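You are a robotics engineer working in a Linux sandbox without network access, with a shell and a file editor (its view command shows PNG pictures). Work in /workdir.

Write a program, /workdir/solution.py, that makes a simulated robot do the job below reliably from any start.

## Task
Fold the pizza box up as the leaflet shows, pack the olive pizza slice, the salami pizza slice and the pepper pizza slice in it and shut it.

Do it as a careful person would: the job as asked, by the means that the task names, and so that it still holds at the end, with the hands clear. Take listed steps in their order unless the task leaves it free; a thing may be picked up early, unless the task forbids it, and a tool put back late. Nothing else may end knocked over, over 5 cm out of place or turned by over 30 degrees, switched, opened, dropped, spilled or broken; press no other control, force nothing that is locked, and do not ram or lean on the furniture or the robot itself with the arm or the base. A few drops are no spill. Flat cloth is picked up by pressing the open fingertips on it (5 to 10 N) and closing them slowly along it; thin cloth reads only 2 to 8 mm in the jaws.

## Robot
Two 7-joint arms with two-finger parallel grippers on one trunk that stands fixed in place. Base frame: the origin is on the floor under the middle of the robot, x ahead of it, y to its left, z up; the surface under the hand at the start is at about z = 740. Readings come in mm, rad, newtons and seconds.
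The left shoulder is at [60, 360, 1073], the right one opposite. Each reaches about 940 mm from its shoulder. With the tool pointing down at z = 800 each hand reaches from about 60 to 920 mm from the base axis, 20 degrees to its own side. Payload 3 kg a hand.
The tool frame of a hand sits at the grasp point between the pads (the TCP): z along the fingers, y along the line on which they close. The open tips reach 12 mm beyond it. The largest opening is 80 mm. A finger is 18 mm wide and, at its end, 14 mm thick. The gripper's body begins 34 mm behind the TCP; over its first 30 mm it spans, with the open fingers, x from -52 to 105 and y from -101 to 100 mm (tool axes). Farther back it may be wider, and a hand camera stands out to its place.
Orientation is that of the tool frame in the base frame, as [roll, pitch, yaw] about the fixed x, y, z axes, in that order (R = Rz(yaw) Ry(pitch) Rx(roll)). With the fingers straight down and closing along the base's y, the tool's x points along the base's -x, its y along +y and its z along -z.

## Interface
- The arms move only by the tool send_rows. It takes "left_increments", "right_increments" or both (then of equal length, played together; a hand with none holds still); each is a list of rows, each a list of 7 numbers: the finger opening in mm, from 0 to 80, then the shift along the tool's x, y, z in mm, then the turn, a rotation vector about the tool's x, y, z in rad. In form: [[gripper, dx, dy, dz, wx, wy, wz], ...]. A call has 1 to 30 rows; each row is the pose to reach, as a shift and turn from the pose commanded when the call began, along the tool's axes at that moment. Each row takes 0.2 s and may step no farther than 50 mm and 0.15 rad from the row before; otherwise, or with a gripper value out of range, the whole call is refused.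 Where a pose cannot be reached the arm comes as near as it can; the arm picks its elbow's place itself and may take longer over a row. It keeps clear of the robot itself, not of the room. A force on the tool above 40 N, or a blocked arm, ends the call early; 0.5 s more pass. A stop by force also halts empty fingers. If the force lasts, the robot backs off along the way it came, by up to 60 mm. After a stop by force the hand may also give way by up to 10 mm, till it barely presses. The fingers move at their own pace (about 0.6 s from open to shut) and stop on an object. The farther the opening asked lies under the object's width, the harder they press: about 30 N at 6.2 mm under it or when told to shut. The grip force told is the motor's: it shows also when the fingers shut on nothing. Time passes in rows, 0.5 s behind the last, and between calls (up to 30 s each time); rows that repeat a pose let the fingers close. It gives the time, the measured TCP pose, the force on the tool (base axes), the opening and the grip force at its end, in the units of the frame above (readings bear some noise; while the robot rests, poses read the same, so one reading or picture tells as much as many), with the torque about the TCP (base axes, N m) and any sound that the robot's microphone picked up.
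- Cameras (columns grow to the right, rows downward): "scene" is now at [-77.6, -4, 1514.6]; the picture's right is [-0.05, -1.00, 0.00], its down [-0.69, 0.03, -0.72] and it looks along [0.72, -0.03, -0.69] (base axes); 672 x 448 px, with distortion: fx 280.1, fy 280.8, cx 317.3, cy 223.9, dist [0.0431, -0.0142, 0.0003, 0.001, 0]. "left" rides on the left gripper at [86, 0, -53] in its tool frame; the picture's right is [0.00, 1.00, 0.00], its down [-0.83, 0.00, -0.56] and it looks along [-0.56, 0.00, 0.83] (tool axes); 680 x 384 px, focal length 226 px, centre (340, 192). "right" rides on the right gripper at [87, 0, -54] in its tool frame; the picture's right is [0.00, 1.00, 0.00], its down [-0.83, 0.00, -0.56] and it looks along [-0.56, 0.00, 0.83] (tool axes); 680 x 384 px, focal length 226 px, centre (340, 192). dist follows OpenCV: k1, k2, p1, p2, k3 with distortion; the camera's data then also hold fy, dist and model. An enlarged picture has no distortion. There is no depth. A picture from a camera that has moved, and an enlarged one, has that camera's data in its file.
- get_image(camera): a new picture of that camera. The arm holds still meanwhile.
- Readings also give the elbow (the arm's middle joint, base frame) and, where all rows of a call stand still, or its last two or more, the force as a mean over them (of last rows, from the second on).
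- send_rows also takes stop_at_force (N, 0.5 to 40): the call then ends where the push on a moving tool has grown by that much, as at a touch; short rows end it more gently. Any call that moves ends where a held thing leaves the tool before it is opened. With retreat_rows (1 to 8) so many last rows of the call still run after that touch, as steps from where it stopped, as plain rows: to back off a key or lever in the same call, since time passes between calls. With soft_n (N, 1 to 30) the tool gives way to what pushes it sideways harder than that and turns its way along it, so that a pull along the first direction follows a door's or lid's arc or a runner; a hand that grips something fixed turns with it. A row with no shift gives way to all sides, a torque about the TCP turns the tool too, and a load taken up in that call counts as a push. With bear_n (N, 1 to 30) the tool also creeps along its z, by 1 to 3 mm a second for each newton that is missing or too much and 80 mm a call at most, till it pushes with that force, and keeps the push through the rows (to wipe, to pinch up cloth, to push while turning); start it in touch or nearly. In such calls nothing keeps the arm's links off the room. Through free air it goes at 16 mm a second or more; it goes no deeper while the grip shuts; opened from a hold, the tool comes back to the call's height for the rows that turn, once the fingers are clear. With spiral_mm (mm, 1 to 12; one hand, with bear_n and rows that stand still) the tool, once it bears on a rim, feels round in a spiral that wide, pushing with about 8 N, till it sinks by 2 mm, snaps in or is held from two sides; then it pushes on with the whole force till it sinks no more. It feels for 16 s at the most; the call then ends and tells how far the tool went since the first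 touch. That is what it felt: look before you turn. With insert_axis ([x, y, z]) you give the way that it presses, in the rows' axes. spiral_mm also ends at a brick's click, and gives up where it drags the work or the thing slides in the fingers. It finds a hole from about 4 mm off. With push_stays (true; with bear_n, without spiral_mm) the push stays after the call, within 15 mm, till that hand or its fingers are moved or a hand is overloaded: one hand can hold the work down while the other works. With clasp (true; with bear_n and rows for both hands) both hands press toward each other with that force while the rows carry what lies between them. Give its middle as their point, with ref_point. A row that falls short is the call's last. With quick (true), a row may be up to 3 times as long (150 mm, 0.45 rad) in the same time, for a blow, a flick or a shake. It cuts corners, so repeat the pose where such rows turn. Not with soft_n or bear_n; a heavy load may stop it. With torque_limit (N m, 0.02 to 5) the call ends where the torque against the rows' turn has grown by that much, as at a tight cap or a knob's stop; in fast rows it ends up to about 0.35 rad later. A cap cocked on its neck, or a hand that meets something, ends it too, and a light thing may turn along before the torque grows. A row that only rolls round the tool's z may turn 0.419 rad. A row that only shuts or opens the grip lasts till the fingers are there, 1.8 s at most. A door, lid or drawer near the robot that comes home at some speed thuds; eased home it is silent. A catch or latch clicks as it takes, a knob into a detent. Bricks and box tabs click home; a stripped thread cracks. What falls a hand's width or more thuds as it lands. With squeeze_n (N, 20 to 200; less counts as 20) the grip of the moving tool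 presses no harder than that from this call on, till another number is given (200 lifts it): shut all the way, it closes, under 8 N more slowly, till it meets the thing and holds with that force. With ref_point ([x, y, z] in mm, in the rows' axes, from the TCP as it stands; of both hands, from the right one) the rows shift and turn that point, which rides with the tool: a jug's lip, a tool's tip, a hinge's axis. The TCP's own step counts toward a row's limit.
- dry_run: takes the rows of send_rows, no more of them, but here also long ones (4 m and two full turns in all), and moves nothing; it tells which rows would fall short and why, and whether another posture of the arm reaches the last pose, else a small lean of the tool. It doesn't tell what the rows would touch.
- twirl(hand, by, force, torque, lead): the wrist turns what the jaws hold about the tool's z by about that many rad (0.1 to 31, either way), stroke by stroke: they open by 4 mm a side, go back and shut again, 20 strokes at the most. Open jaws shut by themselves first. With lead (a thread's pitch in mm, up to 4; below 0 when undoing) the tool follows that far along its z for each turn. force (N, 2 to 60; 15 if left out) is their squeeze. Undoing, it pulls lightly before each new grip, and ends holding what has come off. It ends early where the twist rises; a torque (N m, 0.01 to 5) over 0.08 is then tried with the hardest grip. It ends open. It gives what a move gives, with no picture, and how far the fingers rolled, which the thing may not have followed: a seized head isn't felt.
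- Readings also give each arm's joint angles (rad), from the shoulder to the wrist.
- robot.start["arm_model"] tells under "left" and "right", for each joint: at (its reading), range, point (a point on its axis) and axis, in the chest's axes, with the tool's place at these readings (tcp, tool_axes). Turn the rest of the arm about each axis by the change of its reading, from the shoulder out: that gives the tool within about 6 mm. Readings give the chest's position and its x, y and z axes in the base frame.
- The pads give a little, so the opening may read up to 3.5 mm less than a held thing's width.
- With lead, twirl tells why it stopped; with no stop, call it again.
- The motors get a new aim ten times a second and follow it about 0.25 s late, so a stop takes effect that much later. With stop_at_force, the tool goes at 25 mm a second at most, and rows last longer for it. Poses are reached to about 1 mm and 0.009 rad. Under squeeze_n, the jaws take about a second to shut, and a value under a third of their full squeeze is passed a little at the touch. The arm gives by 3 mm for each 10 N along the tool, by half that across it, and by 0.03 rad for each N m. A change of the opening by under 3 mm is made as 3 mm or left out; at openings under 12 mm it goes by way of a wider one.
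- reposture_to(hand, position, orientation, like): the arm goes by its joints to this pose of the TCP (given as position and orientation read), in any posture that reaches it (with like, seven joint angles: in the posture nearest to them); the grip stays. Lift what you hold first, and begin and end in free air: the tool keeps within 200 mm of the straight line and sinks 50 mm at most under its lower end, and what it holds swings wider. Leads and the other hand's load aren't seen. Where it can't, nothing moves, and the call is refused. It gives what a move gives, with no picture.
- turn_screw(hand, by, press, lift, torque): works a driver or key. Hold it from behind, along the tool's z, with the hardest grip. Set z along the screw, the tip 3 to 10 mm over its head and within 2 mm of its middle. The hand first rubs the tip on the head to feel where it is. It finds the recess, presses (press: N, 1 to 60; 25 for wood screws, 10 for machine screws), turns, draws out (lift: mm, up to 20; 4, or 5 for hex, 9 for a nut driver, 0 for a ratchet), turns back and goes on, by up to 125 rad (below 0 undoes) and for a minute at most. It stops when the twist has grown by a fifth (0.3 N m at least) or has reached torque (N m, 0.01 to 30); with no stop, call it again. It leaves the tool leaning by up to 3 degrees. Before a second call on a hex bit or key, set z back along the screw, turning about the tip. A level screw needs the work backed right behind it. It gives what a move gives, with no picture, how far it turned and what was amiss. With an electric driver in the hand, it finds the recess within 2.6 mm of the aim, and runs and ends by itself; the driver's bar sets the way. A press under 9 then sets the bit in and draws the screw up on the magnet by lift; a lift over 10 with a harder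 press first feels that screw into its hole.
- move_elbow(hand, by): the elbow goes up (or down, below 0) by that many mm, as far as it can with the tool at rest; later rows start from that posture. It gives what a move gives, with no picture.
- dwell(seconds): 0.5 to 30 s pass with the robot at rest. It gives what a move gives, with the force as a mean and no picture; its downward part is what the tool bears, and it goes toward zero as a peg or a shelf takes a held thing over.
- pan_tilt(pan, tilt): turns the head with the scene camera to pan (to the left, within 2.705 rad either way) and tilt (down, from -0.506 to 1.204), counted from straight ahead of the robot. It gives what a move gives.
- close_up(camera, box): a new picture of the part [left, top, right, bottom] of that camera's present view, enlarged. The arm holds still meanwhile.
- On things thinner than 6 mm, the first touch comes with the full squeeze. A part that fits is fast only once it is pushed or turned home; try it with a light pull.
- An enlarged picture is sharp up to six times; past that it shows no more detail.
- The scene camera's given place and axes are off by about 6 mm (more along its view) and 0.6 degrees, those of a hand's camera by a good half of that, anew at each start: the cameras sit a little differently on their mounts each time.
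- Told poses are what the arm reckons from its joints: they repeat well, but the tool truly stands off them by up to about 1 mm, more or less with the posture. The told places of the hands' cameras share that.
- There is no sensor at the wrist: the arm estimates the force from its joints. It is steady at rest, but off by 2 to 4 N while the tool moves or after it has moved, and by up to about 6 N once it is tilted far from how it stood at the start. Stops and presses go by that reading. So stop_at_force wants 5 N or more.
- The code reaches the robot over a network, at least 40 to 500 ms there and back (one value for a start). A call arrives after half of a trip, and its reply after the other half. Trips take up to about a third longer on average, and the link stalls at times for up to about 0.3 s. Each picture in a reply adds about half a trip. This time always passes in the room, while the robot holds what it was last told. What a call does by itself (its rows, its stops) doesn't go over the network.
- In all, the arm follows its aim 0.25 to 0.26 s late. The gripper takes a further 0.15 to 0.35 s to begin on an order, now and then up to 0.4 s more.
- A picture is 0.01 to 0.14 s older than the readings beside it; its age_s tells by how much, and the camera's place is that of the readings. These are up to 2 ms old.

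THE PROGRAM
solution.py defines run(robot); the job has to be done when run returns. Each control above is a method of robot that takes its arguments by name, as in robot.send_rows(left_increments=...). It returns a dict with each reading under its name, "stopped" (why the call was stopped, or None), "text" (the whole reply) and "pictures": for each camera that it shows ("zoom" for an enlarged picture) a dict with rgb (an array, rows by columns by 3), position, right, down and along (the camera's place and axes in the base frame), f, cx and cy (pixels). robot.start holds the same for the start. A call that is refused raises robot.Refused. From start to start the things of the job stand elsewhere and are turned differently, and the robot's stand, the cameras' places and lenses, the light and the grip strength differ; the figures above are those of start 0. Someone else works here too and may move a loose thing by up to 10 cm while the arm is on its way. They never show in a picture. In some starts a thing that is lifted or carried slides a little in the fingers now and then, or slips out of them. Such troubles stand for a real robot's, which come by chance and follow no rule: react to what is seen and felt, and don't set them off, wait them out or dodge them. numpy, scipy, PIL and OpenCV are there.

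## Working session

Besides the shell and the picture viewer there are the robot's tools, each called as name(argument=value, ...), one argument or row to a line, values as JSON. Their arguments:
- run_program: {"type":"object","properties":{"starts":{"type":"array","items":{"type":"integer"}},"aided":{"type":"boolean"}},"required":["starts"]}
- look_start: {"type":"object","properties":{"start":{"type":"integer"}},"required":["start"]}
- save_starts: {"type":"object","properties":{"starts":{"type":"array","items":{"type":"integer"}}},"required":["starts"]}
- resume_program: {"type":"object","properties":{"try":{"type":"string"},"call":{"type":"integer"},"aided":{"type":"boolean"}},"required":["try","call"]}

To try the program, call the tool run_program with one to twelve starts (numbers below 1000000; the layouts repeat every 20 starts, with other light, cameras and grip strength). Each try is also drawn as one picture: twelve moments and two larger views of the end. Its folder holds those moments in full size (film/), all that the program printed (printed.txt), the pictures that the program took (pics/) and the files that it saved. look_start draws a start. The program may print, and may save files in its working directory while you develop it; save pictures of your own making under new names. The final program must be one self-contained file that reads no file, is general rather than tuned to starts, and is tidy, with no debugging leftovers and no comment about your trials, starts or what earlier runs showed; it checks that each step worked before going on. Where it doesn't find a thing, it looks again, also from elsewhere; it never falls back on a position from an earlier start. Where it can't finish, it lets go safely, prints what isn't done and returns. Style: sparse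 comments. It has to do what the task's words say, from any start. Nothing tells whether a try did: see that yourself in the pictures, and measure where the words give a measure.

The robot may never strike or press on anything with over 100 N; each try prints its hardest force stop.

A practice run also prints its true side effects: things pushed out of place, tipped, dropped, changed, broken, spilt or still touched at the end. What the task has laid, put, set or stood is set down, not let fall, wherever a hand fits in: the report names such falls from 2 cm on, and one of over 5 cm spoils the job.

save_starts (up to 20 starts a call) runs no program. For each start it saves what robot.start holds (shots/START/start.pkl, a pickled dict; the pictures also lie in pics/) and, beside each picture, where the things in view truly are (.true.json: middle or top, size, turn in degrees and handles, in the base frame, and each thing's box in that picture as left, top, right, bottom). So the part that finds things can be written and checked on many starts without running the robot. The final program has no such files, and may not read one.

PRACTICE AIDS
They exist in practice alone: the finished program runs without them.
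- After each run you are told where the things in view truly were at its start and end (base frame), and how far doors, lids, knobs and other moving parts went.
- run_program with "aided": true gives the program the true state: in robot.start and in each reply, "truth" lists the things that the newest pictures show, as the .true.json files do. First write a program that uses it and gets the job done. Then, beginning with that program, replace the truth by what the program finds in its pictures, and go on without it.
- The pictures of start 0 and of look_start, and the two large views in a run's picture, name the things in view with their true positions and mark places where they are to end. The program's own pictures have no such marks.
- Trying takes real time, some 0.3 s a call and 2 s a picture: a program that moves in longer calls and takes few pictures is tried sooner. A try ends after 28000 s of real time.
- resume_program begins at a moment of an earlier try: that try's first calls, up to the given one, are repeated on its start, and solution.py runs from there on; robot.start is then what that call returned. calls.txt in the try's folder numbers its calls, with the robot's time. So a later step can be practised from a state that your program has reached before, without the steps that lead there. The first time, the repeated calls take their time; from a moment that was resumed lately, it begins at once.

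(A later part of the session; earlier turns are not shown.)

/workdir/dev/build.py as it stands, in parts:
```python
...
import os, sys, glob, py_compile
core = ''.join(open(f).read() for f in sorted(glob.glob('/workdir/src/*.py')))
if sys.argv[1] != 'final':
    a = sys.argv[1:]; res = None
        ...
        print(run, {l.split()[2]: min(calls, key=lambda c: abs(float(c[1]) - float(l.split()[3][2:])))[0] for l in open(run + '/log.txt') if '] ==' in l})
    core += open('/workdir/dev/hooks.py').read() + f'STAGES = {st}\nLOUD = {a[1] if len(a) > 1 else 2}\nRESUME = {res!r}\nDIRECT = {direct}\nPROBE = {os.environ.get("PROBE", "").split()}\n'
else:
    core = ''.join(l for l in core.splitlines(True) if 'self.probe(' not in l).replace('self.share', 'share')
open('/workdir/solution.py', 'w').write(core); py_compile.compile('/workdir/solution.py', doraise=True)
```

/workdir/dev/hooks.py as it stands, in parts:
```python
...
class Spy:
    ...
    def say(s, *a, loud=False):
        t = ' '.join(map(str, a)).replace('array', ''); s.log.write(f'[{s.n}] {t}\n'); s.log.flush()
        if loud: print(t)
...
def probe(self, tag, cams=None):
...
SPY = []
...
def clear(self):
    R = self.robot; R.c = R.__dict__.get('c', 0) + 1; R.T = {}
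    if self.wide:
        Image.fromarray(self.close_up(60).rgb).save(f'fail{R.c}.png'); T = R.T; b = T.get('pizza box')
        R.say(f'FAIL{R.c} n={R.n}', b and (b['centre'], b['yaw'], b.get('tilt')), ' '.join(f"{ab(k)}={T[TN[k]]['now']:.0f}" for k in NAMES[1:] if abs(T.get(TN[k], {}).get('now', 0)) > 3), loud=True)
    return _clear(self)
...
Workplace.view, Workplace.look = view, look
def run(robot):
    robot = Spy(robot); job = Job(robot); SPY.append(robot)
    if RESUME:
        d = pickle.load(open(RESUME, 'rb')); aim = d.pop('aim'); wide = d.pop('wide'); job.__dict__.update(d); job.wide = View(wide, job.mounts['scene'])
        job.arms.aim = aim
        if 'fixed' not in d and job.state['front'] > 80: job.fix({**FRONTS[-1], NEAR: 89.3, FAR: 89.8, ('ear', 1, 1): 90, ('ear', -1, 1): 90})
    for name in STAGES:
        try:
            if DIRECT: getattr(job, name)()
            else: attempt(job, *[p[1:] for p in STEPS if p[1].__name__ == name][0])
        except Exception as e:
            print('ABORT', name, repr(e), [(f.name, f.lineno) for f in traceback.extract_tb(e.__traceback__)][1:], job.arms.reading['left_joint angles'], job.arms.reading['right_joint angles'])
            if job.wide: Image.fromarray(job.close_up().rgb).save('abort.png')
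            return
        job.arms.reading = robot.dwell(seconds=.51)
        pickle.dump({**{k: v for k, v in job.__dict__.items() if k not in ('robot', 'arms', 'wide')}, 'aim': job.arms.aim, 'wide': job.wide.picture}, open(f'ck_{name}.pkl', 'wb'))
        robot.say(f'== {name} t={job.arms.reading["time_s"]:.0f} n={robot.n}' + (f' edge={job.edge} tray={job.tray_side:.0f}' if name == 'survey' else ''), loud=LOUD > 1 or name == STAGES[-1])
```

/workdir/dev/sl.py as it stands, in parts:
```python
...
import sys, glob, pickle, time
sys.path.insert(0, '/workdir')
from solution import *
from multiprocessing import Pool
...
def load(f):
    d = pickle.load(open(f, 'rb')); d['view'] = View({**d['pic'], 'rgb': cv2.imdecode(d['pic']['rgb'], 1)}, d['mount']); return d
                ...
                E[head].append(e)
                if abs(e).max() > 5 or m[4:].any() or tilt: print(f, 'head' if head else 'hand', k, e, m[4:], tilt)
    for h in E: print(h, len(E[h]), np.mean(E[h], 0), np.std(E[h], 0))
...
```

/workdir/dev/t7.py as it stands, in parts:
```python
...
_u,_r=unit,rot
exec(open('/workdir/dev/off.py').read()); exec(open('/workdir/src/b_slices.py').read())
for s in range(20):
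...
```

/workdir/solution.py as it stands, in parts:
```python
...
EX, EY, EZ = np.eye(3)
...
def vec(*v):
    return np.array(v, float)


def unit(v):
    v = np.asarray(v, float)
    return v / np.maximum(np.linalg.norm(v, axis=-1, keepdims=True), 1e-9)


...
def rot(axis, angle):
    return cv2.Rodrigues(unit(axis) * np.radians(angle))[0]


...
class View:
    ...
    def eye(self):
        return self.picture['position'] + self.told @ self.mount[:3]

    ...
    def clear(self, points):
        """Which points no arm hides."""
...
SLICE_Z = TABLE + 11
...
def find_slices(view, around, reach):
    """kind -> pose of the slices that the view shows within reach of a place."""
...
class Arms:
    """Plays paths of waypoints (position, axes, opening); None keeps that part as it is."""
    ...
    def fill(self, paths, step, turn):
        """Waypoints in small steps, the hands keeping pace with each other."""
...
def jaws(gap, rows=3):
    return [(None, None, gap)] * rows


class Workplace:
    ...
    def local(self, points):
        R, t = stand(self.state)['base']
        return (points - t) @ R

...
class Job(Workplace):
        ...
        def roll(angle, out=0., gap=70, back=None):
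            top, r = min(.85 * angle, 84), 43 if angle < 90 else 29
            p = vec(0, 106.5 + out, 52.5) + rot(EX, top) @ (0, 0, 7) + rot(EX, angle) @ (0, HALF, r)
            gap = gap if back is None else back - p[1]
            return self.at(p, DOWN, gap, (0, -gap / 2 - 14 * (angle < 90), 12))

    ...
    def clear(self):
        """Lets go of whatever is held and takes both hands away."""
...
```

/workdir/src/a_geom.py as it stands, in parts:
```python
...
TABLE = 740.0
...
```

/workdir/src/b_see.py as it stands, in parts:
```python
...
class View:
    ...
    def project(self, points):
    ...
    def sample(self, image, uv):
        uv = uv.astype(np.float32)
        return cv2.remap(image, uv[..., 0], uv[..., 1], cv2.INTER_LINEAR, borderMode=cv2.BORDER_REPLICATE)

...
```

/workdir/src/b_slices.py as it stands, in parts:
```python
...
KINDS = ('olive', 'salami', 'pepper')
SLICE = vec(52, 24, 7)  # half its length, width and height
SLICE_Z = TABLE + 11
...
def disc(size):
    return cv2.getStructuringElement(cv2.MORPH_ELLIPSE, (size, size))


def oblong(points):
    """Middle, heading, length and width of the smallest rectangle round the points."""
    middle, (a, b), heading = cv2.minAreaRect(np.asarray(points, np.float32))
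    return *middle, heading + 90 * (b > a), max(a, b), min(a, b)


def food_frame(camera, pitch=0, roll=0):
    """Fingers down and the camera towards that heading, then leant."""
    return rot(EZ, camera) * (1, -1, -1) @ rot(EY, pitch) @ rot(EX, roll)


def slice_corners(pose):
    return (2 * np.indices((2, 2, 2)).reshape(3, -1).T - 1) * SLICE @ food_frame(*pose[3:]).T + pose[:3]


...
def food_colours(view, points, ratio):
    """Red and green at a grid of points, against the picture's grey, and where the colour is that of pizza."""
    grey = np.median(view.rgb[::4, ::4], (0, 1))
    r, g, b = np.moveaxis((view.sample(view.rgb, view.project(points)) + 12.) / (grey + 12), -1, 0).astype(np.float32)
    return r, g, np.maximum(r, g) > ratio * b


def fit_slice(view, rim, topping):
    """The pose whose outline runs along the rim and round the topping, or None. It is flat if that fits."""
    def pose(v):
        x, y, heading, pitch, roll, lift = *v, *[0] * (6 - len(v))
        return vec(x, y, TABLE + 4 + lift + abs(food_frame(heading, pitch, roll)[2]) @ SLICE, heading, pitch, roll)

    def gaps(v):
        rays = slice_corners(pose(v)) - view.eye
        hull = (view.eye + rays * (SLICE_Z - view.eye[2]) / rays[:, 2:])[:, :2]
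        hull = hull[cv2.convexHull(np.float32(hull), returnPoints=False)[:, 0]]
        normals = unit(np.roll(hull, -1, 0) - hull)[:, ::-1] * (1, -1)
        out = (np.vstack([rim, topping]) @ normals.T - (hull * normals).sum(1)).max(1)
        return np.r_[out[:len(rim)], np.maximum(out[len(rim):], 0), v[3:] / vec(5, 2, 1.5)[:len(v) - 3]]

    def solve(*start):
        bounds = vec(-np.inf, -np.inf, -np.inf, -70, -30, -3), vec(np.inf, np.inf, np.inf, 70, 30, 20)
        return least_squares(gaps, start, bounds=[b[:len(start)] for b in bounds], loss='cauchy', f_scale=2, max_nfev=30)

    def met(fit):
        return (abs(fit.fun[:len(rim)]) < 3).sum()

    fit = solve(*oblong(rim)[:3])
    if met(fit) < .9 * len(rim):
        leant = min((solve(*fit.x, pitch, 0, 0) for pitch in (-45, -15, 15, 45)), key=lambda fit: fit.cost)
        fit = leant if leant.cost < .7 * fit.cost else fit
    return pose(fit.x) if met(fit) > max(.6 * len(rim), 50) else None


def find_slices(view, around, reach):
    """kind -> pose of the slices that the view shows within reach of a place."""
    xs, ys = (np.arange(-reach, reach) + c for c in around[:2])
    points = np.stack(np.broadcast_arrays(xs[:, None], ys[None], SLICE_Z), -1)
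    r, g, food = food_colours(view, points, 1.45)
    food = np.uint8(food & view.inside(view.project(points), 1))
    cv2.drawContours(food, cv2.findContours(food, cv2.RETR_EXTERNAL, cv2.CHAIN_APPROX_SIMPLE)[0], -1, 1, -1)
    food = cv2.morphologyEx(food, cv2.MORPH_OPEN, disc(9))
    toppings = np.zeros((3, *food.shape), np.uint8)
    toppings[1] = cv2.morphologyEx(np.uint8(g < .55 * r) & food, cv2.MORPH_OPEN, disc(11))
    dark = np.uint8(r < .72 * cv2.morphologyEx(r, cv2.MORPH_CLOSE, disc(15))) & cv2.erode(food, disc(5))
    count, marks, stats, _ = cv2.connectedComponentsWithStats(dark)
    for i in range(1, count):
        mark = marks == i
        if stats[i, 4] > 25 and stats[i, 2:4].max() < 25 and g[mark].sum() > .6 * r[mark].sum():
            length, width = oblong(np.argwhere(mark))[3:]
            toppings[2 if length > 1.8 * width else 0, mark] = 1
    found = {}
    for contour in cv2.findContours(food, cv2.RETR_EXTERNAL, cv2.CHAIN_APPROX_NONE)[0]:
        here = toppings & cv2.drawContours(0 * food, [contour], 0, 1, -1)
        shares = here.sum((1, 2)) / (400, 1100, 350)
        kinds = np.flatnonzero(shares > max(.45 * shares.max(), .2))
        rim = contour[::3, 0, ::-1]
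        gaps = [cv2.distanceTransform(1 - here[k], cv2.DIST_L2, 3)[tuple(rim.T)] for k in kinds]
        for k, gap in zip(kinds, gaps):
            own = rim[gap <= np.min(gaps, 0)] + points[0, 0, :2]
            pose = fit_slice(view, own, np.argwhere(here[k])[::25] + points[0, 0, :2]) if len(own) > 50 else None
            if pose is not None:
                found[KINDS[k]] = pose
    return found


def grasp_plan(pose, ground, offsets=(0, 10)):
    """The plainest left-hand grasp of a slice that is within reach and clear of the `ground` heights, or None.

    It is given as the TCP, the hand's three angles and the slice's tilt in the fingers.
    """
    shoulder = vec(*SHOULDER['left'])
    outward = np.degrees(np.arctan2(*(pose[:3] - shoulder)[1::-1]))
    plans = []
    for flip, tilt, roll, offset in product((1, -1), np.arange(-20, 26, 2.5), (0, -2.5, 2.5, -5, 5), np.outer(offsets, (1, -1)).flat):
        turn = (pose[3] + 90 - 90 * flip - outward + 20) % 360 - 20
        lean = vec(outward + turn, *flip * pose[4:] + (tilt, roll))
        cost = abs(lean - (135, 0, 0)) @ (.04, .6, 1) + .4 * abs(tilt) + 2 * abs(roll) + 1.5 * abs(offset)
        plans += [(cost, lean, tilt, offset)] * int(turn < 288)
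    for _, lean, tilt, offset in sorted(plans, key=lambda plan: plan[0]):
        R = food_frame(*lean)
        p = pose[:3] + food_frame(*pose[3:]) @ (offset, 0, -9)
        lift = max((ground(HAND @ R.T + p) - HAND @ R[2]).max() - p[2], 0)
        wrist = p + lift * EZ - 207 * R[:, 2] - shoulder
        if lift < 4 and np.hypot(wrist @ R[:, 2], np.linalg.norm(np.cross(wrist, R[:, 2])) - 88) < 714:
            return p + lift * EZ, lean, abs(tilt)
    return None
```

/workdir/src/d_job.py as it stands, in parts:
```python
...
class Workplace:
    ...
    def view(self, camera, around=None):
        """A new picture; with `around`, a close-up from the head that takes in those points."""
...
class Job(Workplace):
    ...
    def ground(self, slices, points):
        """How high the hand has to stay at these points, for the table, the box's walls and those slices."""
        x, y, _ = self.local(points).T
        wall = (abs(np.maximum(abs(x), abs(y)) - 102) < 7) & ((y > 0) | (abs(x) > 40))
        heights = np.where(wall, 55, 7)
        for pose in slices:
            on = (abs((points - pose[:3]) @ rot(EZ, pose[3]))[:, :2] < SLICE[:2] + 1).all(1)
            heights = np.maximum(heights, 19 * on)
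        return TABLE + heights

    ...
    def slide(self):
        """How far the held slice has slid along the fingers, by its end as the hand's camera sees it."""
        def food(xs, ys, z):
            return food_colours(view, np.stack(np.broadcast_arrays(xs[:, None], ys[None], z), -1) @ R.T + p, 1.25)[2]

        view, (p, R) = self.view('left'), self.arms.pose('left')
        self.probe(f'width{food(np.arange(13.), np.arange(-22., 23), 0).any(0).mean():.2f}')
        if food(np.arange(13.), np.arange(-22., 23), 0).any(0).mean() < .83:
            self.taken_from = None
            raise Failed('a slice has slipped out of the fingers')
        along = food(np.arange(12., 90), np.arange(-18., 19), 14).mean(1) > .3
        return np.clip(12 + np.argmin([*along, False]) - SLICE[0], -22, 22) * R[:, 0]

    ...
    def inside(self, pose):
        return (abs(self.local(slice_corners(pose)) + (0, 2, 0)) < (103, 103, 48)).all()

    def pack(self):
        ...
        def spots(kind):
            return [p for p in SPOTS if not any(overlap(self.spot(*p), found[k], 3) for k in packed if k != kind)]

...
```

View /workdir/m.png

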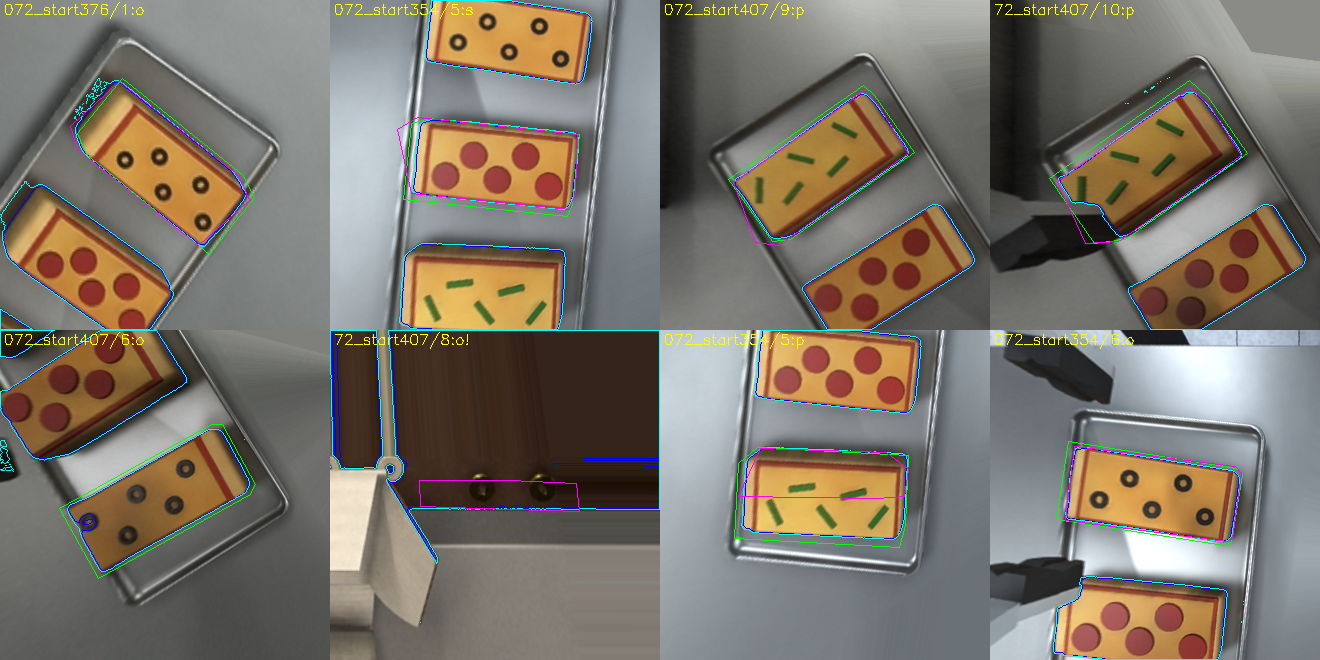

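```bash
cd /workdir && cat > dev/shape.py <<'EOF'
import sys; sys.path.insert(0, '/workdir/dev')
from sl import *
import solution as S
data = []
def grab(view, rim, topping): data.append([view, rim]); return vec(*rim.mean(0), 0, 0, 0, 0)
S.fit_slice = grab
D = []
for f in sorted(glob.glob('/workdir/runs/07[12]*/sl*.pkl')):
    d = load(f); data.clear(); found = S.find_slices(d['view'], d['around'], d['reach'])
    if d['view'].eye[2] > 1300: continue
    for k, m in found.items():
        t = d['truth'][k]
        for v, rim in data:
            if t and not t.get('tilt') and np.allclose(rim.mean(0), m[:2]) and np.linalg.norm(m[:2] - t['centre'][:2]) < 15 and t['centre'][2] == 753 and 85 < len(rim) < 110: D.append((v.eye, rim, t))
print(len(D))
def model(q):
    L, W, H, C, I = q
    return vec(*product((-L, L), (-W, W), (0, H)), *product((L - I,), (-W + 1, W - 1), (C,)))
def res(q, eye, rim, t, flip):
    P = model(q) @ rot(EZ, t['yaw'] + flip).T + (*t['centre'][:2], 744.5); rays = P - eye
    hull = (eye + rays * (SLICE_Z - eye[2]) / rays[:, 2:])[:, :2]; hull = hull[cv2.convexHull(np.float32(hull), returnPoints=False)[:, 0]]
    n = unit(np.roll(hull, -1, 0) - hull)[:, ::-1] * (1, -1); o = rim @ n.T - (hull * n).sum(1); i = o.argmax(1); r = o.max(1)
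    A = n[i]; return r - A @ np.linalg.lstsq(A, r, rcond=None)[0]
for flip in (0, 180):
    fit = least_squares(lambda q: np.concatenate([res(q, *d, flip) for d in D]), (52, 24, 11, 16, 4), loss='cauchy', f_scale=1)
    print(flip, fit.x, fit.cost, np.percentile(abs(fit.fun), (50, 90, 97)))
fit = least_squares(lambda q: np.concatenate([res((*q, 0, 20), *d, 0) for d in D]), (52, 24, 11), loss='cauchy', f_scale=1)
print(fit.x, fit.cost, np.percentile(abs(fit.fun), (50, 90, 97)))
EOF
python3 dev/shape.py
```

```text
120
0 [50.4 22.6 12.3 12.4  6.7] 3800.3844601392952 [0.4 2.8 9.4]
180 [50.1 22.7 11.9 13.  -0.3] 3717.6556801255974 [0.4 2.8 9.5]
[50.4 22.6 12.2] 3813.2957598081884 [0.4 2.8 9.3]
```

```bash
cd /workdir && python3 - <<'EOF'
f='/workdir/src/b_slices.py'; s=open(f).read()
a=s.index("def fit_slice"); b=s.index("def find_slices")
s=s[:a]+'''def fit_slice(view, rim, topping):
    """The pose whose outline runs along the rim and round the topping, or None. It is flat if that fits."""
    def pose(v):
        x, y, heading, pitch, roll, lift = *v, *[0] * (6 - len(v))
        return vec(x, y, TABLE + 4.5 + lift + abs(food_frame(heading, pitch, roll)[2]) @ SLICE, heading, pitch, roll)

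    def outline(v):
        rays = slice_corners(pose(v)) - view.eye
        corners = (view.eye + rays * (SLICE_Z - view.eye[2]) / rays[:, 2:])[:, :2]
        corners = corners[cv2.convexHull(np.float32(corners), returnPoints=False)[:, 0]]
        return corners, np.roll(corners, -1, 0) - corners

    def gaps(v):
        corners, sides = outline(v)
        normals = unit(sides)[:, ::-1] * (1, -1)
        out = (np.vstack([rim, topping]) @ normals.T - (corners * normals).sum(1)).max(1)
        return np.r_[out[:len(rim)], np.maximum(out[len(rim):], 0), v[3:] / vec(5, 2, 1.5)[:len(v) - 3]]

    def solve(*v):
        bounds = vec((-np.inf, -np.inf, -np.inf, -70, -30, -3), (np.inf, np.inf, np.inf, 70, 30, 20))[:, :len(v)]
        for scale in (8, 2):
            fit = least_squares(gaps, v, bounds=bounds, loss='cauchy', f_scale=scale, max_nfev=20)
            v = fit.x
        return fit

    def traced(fit):
        met = rim[abs(fit.fun[:len(rim)]) < 3]
        length = np.minimum(np.linalg.norm(np.diff(met, axis=0), axis=1), 5).sum()
        return min(length / np.linalg.norm(outline(fit.x)[1], axis=1).sum(), len(met) / len(rim))

    fit = solve(*oblong(rim)[:3])
    if traced(fit) < .85:
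        leant = min((solve(*fit.x, pitch, 0, 0) for pitch in (-45, -15, 15, 45)), key=lambda fit: fit.cost)
        fit = leant if traced(leant) > traced(fit) + .12 else fit
    DEBUG.append(traced(fit))
    return pose(fit.x) if traced(fit) > .55 else None


'''+s[b:]
s=s.replace("SLICE = vec(52, 24, 7)  # half its length, width and height","DEBUG = []\nSLICE = vec(50.5, 22.7, 6.1)  # half the length, width and height of its outline")
s=s.replace("    food = np.uint8(food & view.inside(view.project(points), 1))\n","    shown = np.uint8(view.inside(view.project(points), 1))\n    food = shown & food\n    shown = cv2.erode(shown, disc(5), borderValue=0)\n")
s=s.replace("        rim = contour[::3, 0, ::-1]\n","        rim = contour[::3, 0, ::-1]\n        rim = rim[shown[tuple(rim.T)] > 0]\n")
s=s.replace("if len(own) > 50 else None","if 45 < len(own) < 220 else None")
s=s.replace("@ (offset, 0, -9)","@ (offset, 0, -9.4)")
open(f,'w').write(s)
f='/workdir/src/d_job.py'; s=open(f).read()
s=s.replace("- SLICE[0], -22, 22)","- SLICE[0] - 1.5, -22, 22)").replace("< SLICE[:2] + 1).all","< SLICE[:2] + 2).all").replace("found[k], 3) for k in packed","found[k], 5) for k in packed").replace("< (103, 103, 48))","< (102, 102, 48))")
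open(f,'w').write(s)
EOF
python3 dev/build.py final; sed -i 's/abs(e).max() > 5 or/abs(e).max() > 6 or/' dev/sl.py; python3 dev/sl.py 068 071 072 2>&1 | tail -50
```

```text
068_start1/sl008.pkl head olive [-168.   158.3   40.3   51.8] [48.3 29.7] 0
068_start15/sl006.pkl hand salami MISSED 0
068_start18/sl002.pkl head salami [-12.5 -31.8  16.6  88.5] [-25.7   0.1] 0
068_start18/sl004.pkl head salami [-15.1 -32.2  19.   88.5] [-25.7  -0.7] 0
068_start18/sl008.pkl head salami [-38.5 -35.7  39.9  88.4] [-26.5  -1.1] 0
068_start18/sl017.pkl head pepper [-2.3 -0.9  1.4  0.2] [-9.5  1.6] 10
068_start18/sl018.pkl hand pepper [  0.9   2.5 -10.4  -4.1] [0. 0.] 10
068_start3/sl006.pkl hand salami MISSED 0
071_start189/sl002.pkl head olive [-20.8 -34.3  19.3 -87.5] [-25.2   2.1] 0
071_start189/sl002.pkl head salami [-18.7 -34.8  20.8 -89.7] [-26.7   0.2] 0
071_start189/sl004.pkl head salami [-18.4 -34.1  21.  -89.5] [-26.5   0.4] 0
071_start189/sl008.pkl head salami [-18.9 -34.   21.2 -89.2] [-26.7   0.1] 0
071_start231/sl006.pkl hand salami MISSED 0
072_start407/sl006.pkl hand pepper [ 19.4  10.   11.9 -67.5] [ 15.4 -11.1] 0
True 292 [ 0.2 -1.5 -1.3  0.1] [10.5 10.7  4.6 14.1]
False 230 [ 0.4 -0.7 -2.2 -0.3] [1.7 1.4 1.1 4.5]
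[0.1 0.4 0.8]
```

```bash
cd /workdir && python3 dev/slv.py '068_start1/8:o!' 068_start15/6:s 068_start18/2:s 068_start18/8:s 068_start18/18:p 068_start3/6:s 071_start189/2:o 072_start407/6:p
```

```text
(no output)
```

View /workdir/m.png

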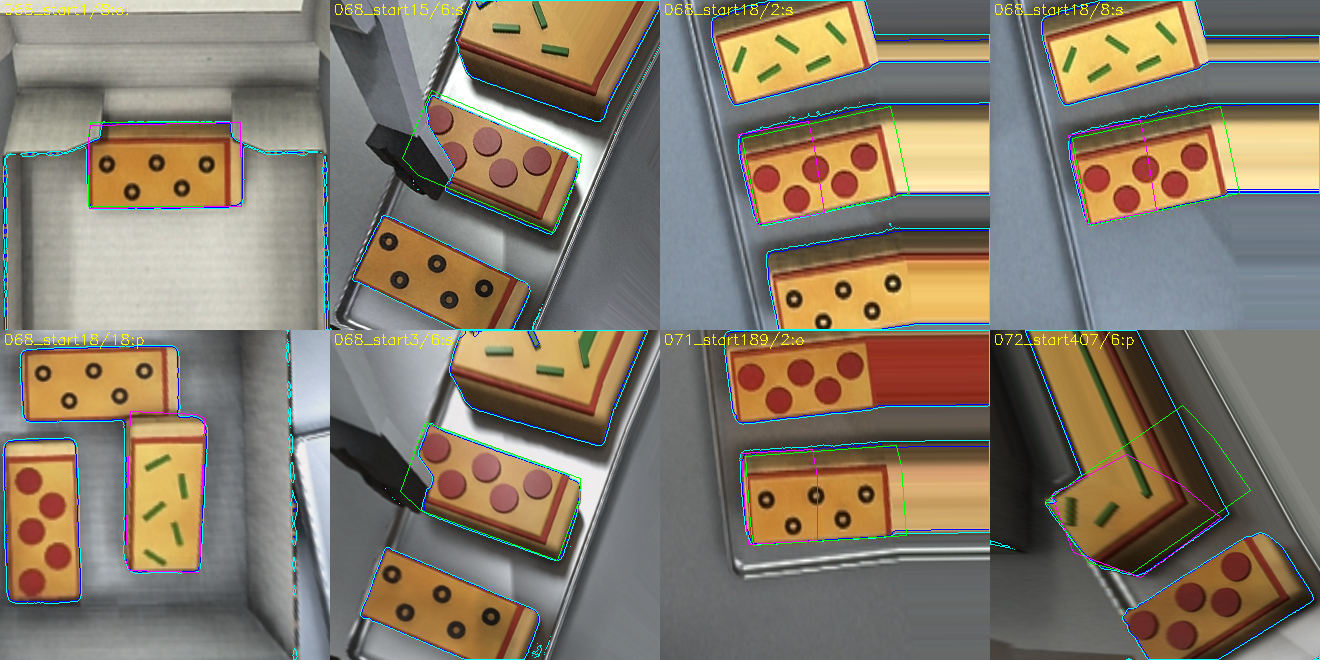

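```bash
cd /workdir && python3 - <<'EOF'
f='/workdir/src/b_slices.py'; s=open(f).read()
s=s.replace("        rim = rim[shown[tuple(rim.T)] > 0]\n","")
s=s.replace("        kinds = np.flatnonzero(shares > max(.45 * shares.max(), .2))\n        rim = contour[::3, 0, ::-1]\n","        rim = contour[::3, 0, ::-1]\n        kinds = np.flatnonzero((shares > max(.45 * shares.max(), .2)) & shown[tuple(rim.T)].all())\n")
s=s.replace("DEBUG = []\n","").replace("    DEBUG.append(traced(fit))\n","")
open(f,'w').write(s)
f='/workdir/dev/hooks.py'; s=open(f).read()
s=s.replace("def run(robot):",'''_carry_go = Arms.go
DROPS = []
def go(self, left=None, right=None, **kw):
    fr = sys._getframe(1); names = []
    while fr: names.append(fr.f_code.co_name); fr = fr.f_back
    job = JOB[0]
    if DROPS and 'lay' in names and left and job.taken_from:
        poses = self.fill({'left': left}, 3, 2); n = SPY[0].__dict__.get('lays', 0)
        if DROPS[0] is not None:
            for i, q in enumerate(poses):
                if DROPS[0](*job.local(q['left'][0])):
                    DROPS.pop(0); DROPS.insert(0, None); P = [w['left'] for w in poses]
                    _carry_go(self, left=P[i % 6:i + 1:6] + jaws(58, 2), **kw); self.robot.dwell(seconds=.52); g = q['left'][2]
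                    _carry_go(self, left=jaws(g, 1)); SPY[0].say('DROP at', job.local(q['left'][0]), loud=True); break
    return _carry_go(self, left, right, **kw)
_lay = Job.lay
def lay(self, place, tilt):
    try: return _lay(self, place, tilt)
    finally:
        if DROPS: DROPS.pop(0)
        SPY[0].say('lay', place, f'tilt={tilt}', loud=LOUD > 1)
Arms.go, Job.lay, JOB = go, lay, []
def run(robot):''').replace("SPY.append(robot)\n","SPY.append(robot); JOB.append(job)\n")
s=s.replace("        R.say(f'FAIL{R.c} n={R.n}', b and (b['centre'], b['yaw'], b.get('tilt')), ' '.join(","        R.say(f'FAIL{R.c} n={R.n}', b and (b['centre'], b['yaw'], b.get('tilt')), [(k[0], self.local(vec(*t['centre'])).round(), t['yaw'], t.get('tilt')) for k, t in T.items() if 'slice' in k] if self.state['wing', 1] > 40 else ' '.join(")
open(f,'w').write(s)
f='/workdir/dev/build.py'; s=open(f).read()
s=s.replace('''.split()}\\n'\n''','''.split()}\\nDROPS += [{os.environ.get("DROPS", "")}]\\n'\n''')
s=s.replace("else:\n    core = ''.join","    core = core.replace('for again in range(4):', 'for again in range(%s):' % os.environ.get('TRIES', 4))\nelse:\n    core = ''.join")
open(f,'w').write(s)
EOF
python3 dev/build.py final; python3 dev/sl.py 068 071 072 2>&1 | tail -12
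DROPS="lambda x,y,z: x>-125, None, lambda x,y,z: x>-85, None, lambda x,y,z: z<65, None" TRIES=8 python3 dev/build.py "pack+" 1 072_start312 fold_wings; tail -8 solution.py
```

```text
068_start15/sl006.pkl hand salami MISSED 0
068_start18/sl017.pkl head pepper [-2.3 -0.9  1.4  0.2] [-9.5  1.6] 10
068_start18/sl018.pkl hand pepper [  0.9   2.5 -10.4  -4.1] [0. 0.] 10
068_start3/sl006.pkl hand salami MISSED 0
071_start231/sl006.pkl hand salami MISSED 0
True 277 [ 1.3 -1.2 -2.   0.2] [1.1 1.  0.5 0.4]
False 215 [ 0.3 -0.8 -2.3 -0. ] [1.1 1.2 0.7 0.5]
[0.1 0.1 0.7]
/workdir/runs/072_start312 {'survey': '18', 'fold_near_side': '40', 'fold_far_side': '56', 'fold_front_ears': '81', 'raise_front': '91', 'roll_front': '109', 'fold_back_ears': '132', 'raise_lid': '147', 'fold_flap': '155', 'fold_wings': '169', 'pack': '246', 'lower_lid': '259', 'shut': '268'}
        pickle.dump({**{k: v for k, v in job.__dict__.items() if k not in ('robot', 'arms', 'wide')}, 'aim': job.arms.aim, 'wide': job.wide.picture}, open(f'ck_{name}.pkl', 'wb'))
        robot.say(f'== {name} t={job.arms.reading["time_s"]:.0f} n={robot.n}' + (f' edge={job.edge} tray={job.tray_side:.0f}' if name == 'survey' else ''), loud=LOUD > 1 or name == STAGES[-1])
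STAGES = ['pack']
LOUD = 1
RESUME = '/workdir/runs/072_start312/ck_fold_wings.pkl'
DIRECT = False
PROBE = []
DROPS += [lambda x,y,z: x>-125, None, lambda x,y,z: x>-85, None, lambda x,y,z: z<65, None]
```

resume_program(
  try="072_start312",
  call=169,
  aided=true,
)

```text
start 312: the program ran to its end; ended at 661 s after 158 calls; force stops 0; side effects: none; picture: runs/076_start312/film.png
truly, at the start (base frame, mm): pizza box middle [678.0, -198.0, 741.0], turned 171.0 degrees; olive pizza slice middle [778.0, 232.0, 753.0], turned 103.0 degrees; pizza box inside top [678.0, -200.0, 743.0], turned 171.0 degrees; salami pizza slice middle [697.0, 209.0, 753.0], turned 106.0 degrees; pepper pizza slice middle [616.0, 185.0, 753.0], turned 109.0 degrees; pizza box right back ear middle [532.0, -309.0, 741.0], turned to 0.0 degrees (shut 90.0, open 0.0); pizza box back wall middle [658.0, -329.0, 741.0], turned to -0.0 degrees (shut 90.0, open 0.0); pizza box right side middle [552.0, -179.0, 741.0], turned to 0.0 degrees (shut 90.0, open 0.0); pizza tray middle [697.0, 209.0, 745.0], turned 106.0 degrees; pizza box right lid wing middle [521.0, -440.0, 741.0], turned to 0.0 degrees (shut 90.0, open 0.0); pizza box lid middle [638.0, -454.0, 741.0], turned to 0.0 degrees (shut 90.0, open 0.0); pizza box left back ear middle [783.0, -348.0, 741.0], turned to 0.0 degrees (shut 90.0, open 0.0); pizza box left side middle [804.0, -218.0, 741.0], turned to 0.0 degrees (shut 90.0, open 0.0); pizza box right front ear middle [573.0, -48.0, 741.0], turned to -0.0 degrees (shut 90.0, open 0.0); pizza box front wall middle [699.0, -68.0, 741.0], turned to -0.0 degrees (shut 90.0, open 0.0); pizza box left lid wing middle [753.0, -476.0, 741.0],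 turned to 0.0 degrees (shut 90.0, open 0.0)
truly, at the end (base frame, mm): pizza box middle [657.0, -52.0, 741.0], turned 89.0 degrees; olive pizza slice middle [674.0, 82.0, 780.0], turned 86.0 degrees; pizza box inside top [656.0, -52.0, 743.0], turned 89.0 degrees; salami pizza slice middle [697.0, 209.0, 753.0], turned 106.0 degrees; pepper pizza slice middle [616.0, 185.0, 753.0], turned 109.0 degrees; pizza box right side middle [659.0, 50.0, 767.0], turned to 89.2 degrees (shut 90.0, open 0.0); pizza box right front ear middle [762.0, 19.0, 767.0], turned to 89.6 degrees (shut 90.0, open 0.0); pizza box right back ear middle [555.0, 22.0, 767.0], turned to 89.3 degrees (shut 90.0, open 0.0); pizza tray middle [697.0, 209.0, 745.0], turned 106.0 degrees; pizza box wall top middle [761.0, -53.0, 793.0], turned to 89.4 degrees (shut 90.0, open 0.0); pizza box inner wall middle [757.0, -53.0, 768.0], turned to 89.8 degrees (shut 90.0, open 0.0); pizza box front wall middle [764.0, -54.0, 767.0], turned to 89.4 degrees (shut 90.0, open 0.0); pizza box back wall middle [528.0, -51.0, 753.0], turned to 25.9 degrees (shut 90.0, open 0.0); pizza box left front ear middle [760.0, -126.0, 767.0], turned to 89.6 degrees (shut 90.0, open 0.0); pizza box right lid wing middle [434.0, 60.0, 842.0], turned to 51.8 degrees (shut 90.0, open 0.0); pizza box left side middle [656.0, -154.0, 767.0], turned to 89.3 degrees (shut 90.0, open 0.0)
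truly, parts that move: pizza box right back ear turns from 90 (shut) to 0 (open) degrees: 0 at the start, 0 to 150.9 on the way, 89.3 at the end; pizza box back wall turns from 90 (shut) to 0 (open) degrees: -0 at the start, -3.8 to 28.7 on the way, 25.9 at the end; pizza box right side turns from 90 (shut) to 0 (open) degrees: 0 at the start, 0 to 89.7 on the way, 89.2 at the end; pizza box right lid wing turns from 90 (shut) to 0 (open) degrees: 0 at the start, 0 to 52.9 on the way, 51.8 at the end; pizza box lid turns from 90 (shut) to 0 (open) degrees: 0 at the start, -2 to 40.7 on the way, 13.1 at the end; pizza box left back ear turns from 90 (shut) to 0 (open) degrees: 0 at the start, -32.8 to 150.3 on the way, 88.9 at the end; pizza box left side turns from 90 (shut) to 0 (open) degrees: 0 at the start, 0 to 150 on the way, 89.3 at the end; pizza box right front ear turns from 90 (shut) to 0 (open) degrees: -0 at the start, -0.5 to 146.1 on the way, 89.6 at the end
DROP at [-123.1   10.1   88. ]
pack: a slice has slipped out of the fingers
FAIL1 n=25 ([657.0, -52.0, 741.0], 89.0, 0) [('o', ([-135.,   14.,   40.]), 86.0, 38), ('s', ([-263.,   35.,   13.]), 106.0, 0), ('p', ([-238.,  -46.,   13.]), 109.0, 0)]
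pack: the olive slice is not where it can be taken
FAIL2 n=44 ([657.0, -52.0, 741.0], 89.0, 0) [('o', ([-135.,   16.,   40.]), 86.0, 38), ('s', ([-262.,   37.,   13.]), 106.0, 0), ('p', ([-237.,  -43.,   13.]), 109.0, 0)]
pack: the olive slice is not where it can be taken
FAIL3 n=63 ([657.0, -52.0, 741.0], 89.0, 0) [('o', ([-135.,   16.,   40.]), 86.0, 38), ('s', ([-262.,   37.,   13.]), 106.0, 0), ('p', ([-237.,  -43.,   13.]), 109.0, 0)]
pack: the olive slice is not where it can be taken
FAIL4 n=82 ([657.0, -52.0, 741.0], 89.0, 0) [('o', ([-135.,   16.,   40.]), 86.0, 38), ('s', ([-262.,   38.,   13.]), 106.0, 0), ('p', ([-237.,  -43.,   13.]), 109.0, 0)]
pack: the olive slice is not where it can be taken
FAIL5 n=101 ([657.0, -52.0, 741.0], 89.0, 0) [('o', ([-135.,   16.,   40.]), 86.0, 38), ('s', ([-262.,   37.,   13.]), 106.0, 0), ('p', ([-237.,  -43.,   13.]), 109.0, 0)]
pack: the olive slice is not where it can be taken
FAIL6 n=120 ([657.0, -52.0, 741.0], 89.0, 0) [('o', ([-135.,   16.,   40.]), 86.0, 38), ('s', ([-262.,   37.,   13.]), 106.0, 0), ('p', ([-237.,  -43.,   13.]), 109.0, 0)]
pack: the olive slice is not where it can be taken
FAIL7 n=139 ([657.0, -52.0, 741.0], 89.0, 0) [('o', ([-135.,   16.,   40.]), 86.0, 38), ('s', ([-262.,   37.,   13.]), 106.0, 0), ('p', ([-237.,  -43.,   13.]), 109.0, 0)]
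pack: the olive slice is not where it can be taken
ABORT pack Failed() [('attempt', 1391)] [-0.052, 0.731, 0.475, 1.789, -0.141, 0.613, -1.237] [-0.12, -0.36, -0.021, 2.482, -0.009, 1.019, -0.131]
```

```bash
cd /workdir && grep -E "\] S[0-9]+ " runs/076_start312/log.txt | head -16 | cut -c1-220; python3 dev/slv.py '076_start312/5:o' '076_start312/7:o' '076_start312/8:o' '076_start312/9:o' '076_start312/10:o' '076_start312/11:o' '076_start312/12:o' '076_start312/13:o' 2>&1 | tail -3
```

```text
[3] S1 slices o[ 1.4 -0.8 -2.4]0 [0. 0.]/0 s[ 2.2 -1.2 -2.4]0 [0. 0.]/0 p[ 2.6 -0.4 -2.4]0 [0. 0.]/0
[4] S2 slices
[6] S3 take o[ 0.2 -0.9 -2.4]0 [0. 0.]/0 s[ 0.1 -1.2 -2.4]-0 [0. 0.]/0
[8] S4 take o[-0.3 -0.6 -2.4]0 [0. 0.]/0 s[-0.1 -0.6 -2.4]-0 [0. 0.]/0
[34] S5 slices s[ 1.9 -1.  -2.4]0 [0. 0.]/0 p[ 2.5 -0.3 -2.4]0 [0. 0.]/0
[35] S6 slices p[  54.9 -105.5   30.3]-25 [-39.   -5.1]/0
[37] S7 slices p[  67.4 -107.2   22.6]-80 [-35.2  -0. ]/0
[39] S8 slices s[ 1.3  0.3 -2.4]-0 [0. 0.]/0 o[-0.9  2.   1.7]-2 [-40.8  -2.3]/38 p[ 1.3  0.9 -2.4]0 [0. 0.]/0
[41] S9 take o[ 0.6 -1.5 -1.5]-1 [-37.5  -0.6]/38
[43] S10 take
[53] S11 slices s[ 1.9 -1.  -2.4]0 [0. 0.]/0 p[ 2.5 -0.3 -2.4]0 [0. 0.]/0
[54] S12 slices p[  54.9 -105.6   30.3]-25 [-39.  -5.]/0
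[56] S13 slices p[  58.2 -105.8   28.2]-25 [-37.8  -3.3]/0
[58] S14 slices s[ 1.3  0.2 -2.4]-0 [0. 0.]/0 o[-1.4  2.5  2. ]-2 [-41.3  -2.9]/38 p[ 1.3  0.9 -2.4]0 [0. 0.]/0
[60] S15 take o[ 0.3 -1.5 -1.1]-1 [-38.6  -0.7]/38
[62] S16 take
    f = _fs(view, around, reach); R = SPY[0]; R.f = R.__dict__.get('f', 0) + 1; T = {k: R.T.get(k + ' pizza slice') for k in KINDS}
                                      ~~~^^^
IndexError: list index out of range
```

View /workdir/m.png

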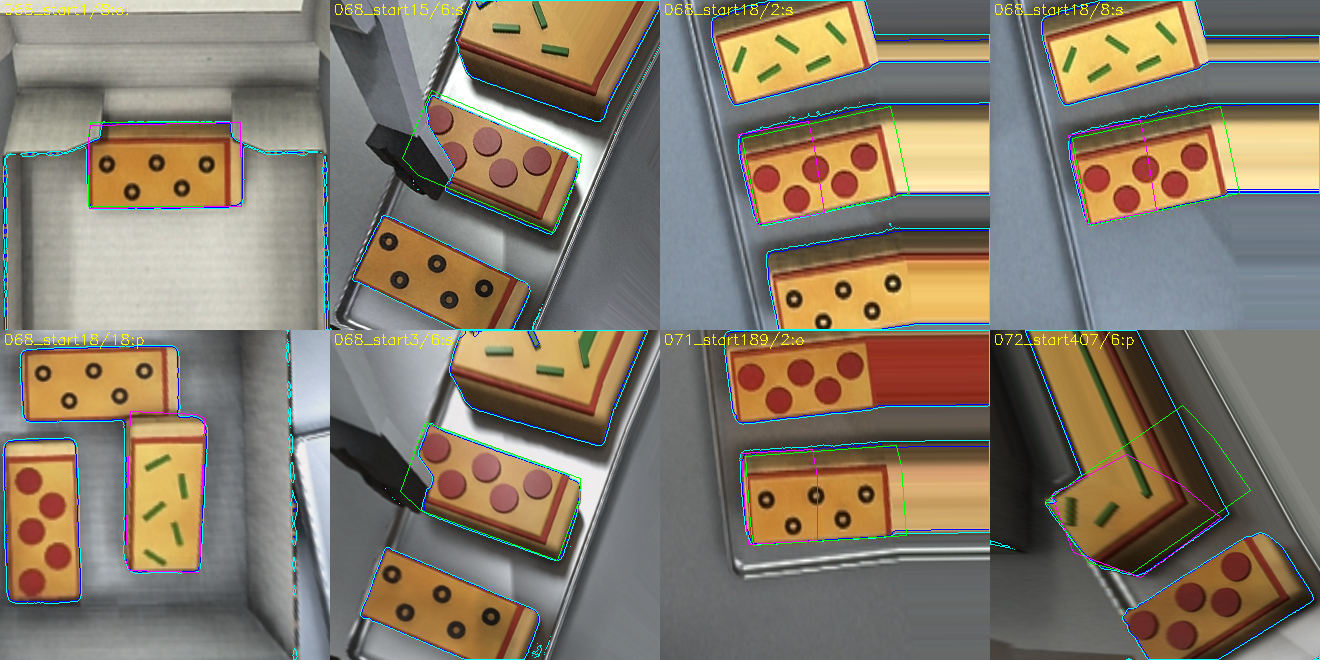

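```bash
cd /workdir && python3 - <<'EOF'
f='/workdir/dev/build.py'; s=open(f).read()
s=s.replace("if sys.argv[1] != 'final':","open('/workdir/dev/core.py', 'w').write(''.join(l for l in core.splitlines(True) if 'self.probe(' not in l))\nif sys.argv[1] != 'final':")
open(f,'w').write(s)
for f in ('sl','held'):
    f=f'/workdir/dev/{f}.py'; s=open(f).read()
    s=s.replace("from solution import *","from core import *").replace("import solution as S\n","").replace("sys.path.insert(0, '/workdir')","sys.path.insert(0, '/workdir/dev')"); open(f,'w').write(s)
EOF
python3 dev/build.py final; python3 dev/slv.py '076_start312/5:o' '076_start312/6:o' '076_start312/7:o' '076_start312/8:o' '076_start312/9:o' '076_start312/10:o' 2>&1 | tail -3
```

```text
(no output)
```

View /workdir/m.png

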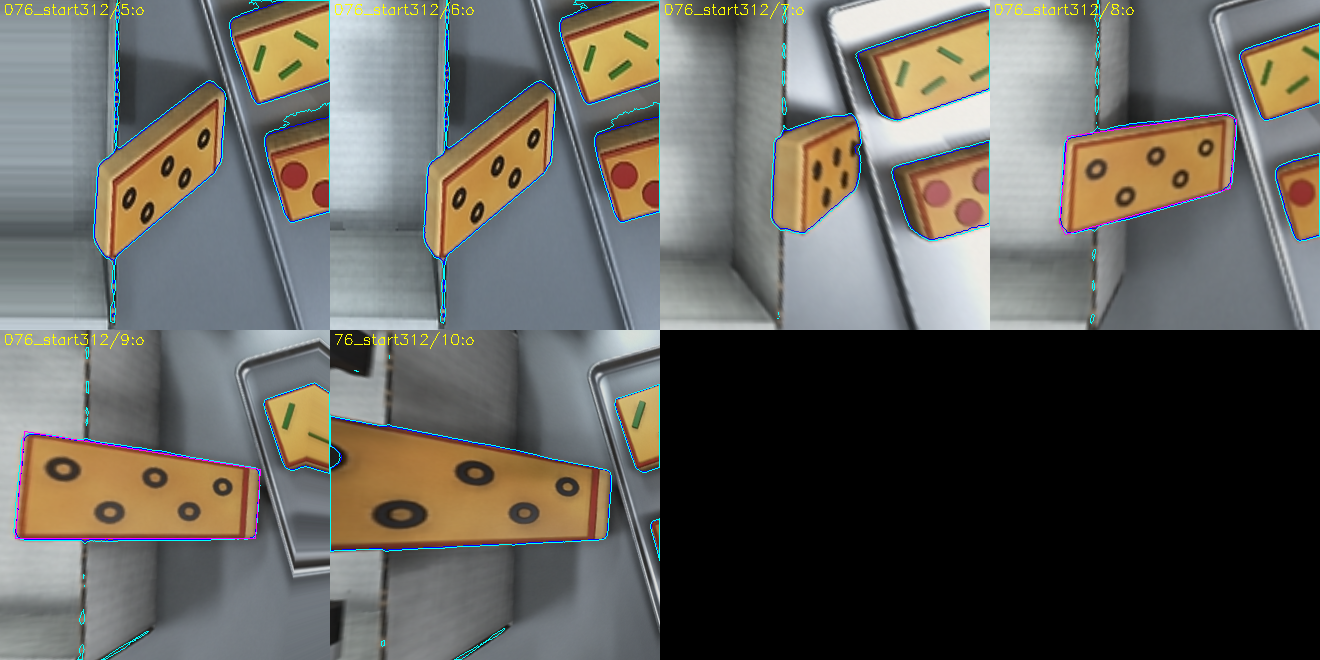

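```bash
cd /workdir && cat > dev/marks.py <<'EOF'
import sys; sys.path.insert(0, '/workdir/dev')
from sl import *
import json
from PIL import Image
def marks(view, t):
    c = vec(*t['centre']); Q = rot(EZ, t['yaw'])
    pts = np.stack(np.broadcast_arrays(np.arange(-70., 70)[:, None], np.arange(-45., 45)[None], 3), -1) @ Q.T + c
    if not view.inside(view.project(slice_corners(vec(*c, t['yaw'], 0, 0)))).all(): return []
    r, g, food = food_colours(view, pts, 1.45)
    grey = np.median(view.rgb[::4, ::4], (0, 1)); b = (view.sample(view.rgb, view.project(pts))[..., 2] + 12.) / (grey[2] + 12)
    food = np.zeros(r.shape, np.uint8); food[22:118, 25:65] = 1
    dark = np.uint8(r < .72 * cv2.morphologyEx(r, cv2.MORPH_CLOSE, disc(15))) & food
    n, m, st, _ = cv2.connectedComponentsWithStats(dark); out = []
    for i in range(1, n):
        k = m == i
        if st[i, 4] > 25 and st[i, 2:4].max() < 25 and g[k].sum() > .6 * r[k].sum():
            l, w = oblong(np.argwhere(k))[3:]; out.append((g[k].sum() / r[k].sum(), g[k].sum() / b[k].sum(), g[k].sum() ** 2 / r[k].sum() / b[k].sum(), l / max(w, 1)))
    return out
R = {}
for f in sorted(glob.glob('/workdir/runs/07[12]*/sl*.pkl') + glob.glob('/workdir/runs/06[18]*/sl*.pkl')):
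    try: d = load(f)
    except Exception: continue
    found = find_slices(d['view'], d['around'], d['reach'])
    for k in ('olive', 'pepper'):
        t = d['truth'][k]
        if t and k in found and np.linalg.norm(found[k][:2] - t['centre'][:2]) < 6: R.setdefault((k, bool(d['view'].eye[2] > 1300)), []).extend(marks(d['view'], t))
np.set_printoptions(precision=2)
for k, v in sorted(R.items()): print(k, len(v)); print(np.percentile(v, (0, 1, 5, 50, 95, 99, 100), axis=0).T)
EOF
python3 dev/marks.py
```

```text
('olive', False) 294
[[0.62 0.67 0.69 0.77 0.87 0.9  0.92]
 [1.05 1.08 1.13 1.42 1.82 1.9  1.92]
 [0.95 0.96 0.97 1.08 1.3  1.33 1.4 ]
 [1.   1.   1.   1.07 1.2  1.43 2.  ]]
('olive', True) 538
[[0.62 0.65 0.68 0.72 0.77 0.79 0.8 ]
 [1.38 1.43 1.51 1.68 1.9  1.95 1.99]
 [0.85 0.94 1.1  1.21 1.32 1.39 1.46]
 [1.   1.   1.   1.1  1.2  2.13 3.25]]
('pepper', False) 495
[[0.91 0.94 0.99 1.15 1.32 1.37 1.42]
 [1.28 1.34 1.45 2.07 2.45 2.59 3.03]
 [1.44 1.45 1.64 2.36 3.01 3.22 3.36]
 [2.77 2.87 3.22 3.97 4.48 4.59 4.75]]
('pepper', True) 555
[[0.96 0.97 1.   1.11 1.21 1.28 1.33]
 [2.17 2.19 2.25 2.52 2.72 2.76 2.79]
 [2.32 2.34 2.4  2.77 3.22 3.47 3.62]
 [2.61 2.74 3.08 3.58 4.32 4.56 5.  ]]
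```

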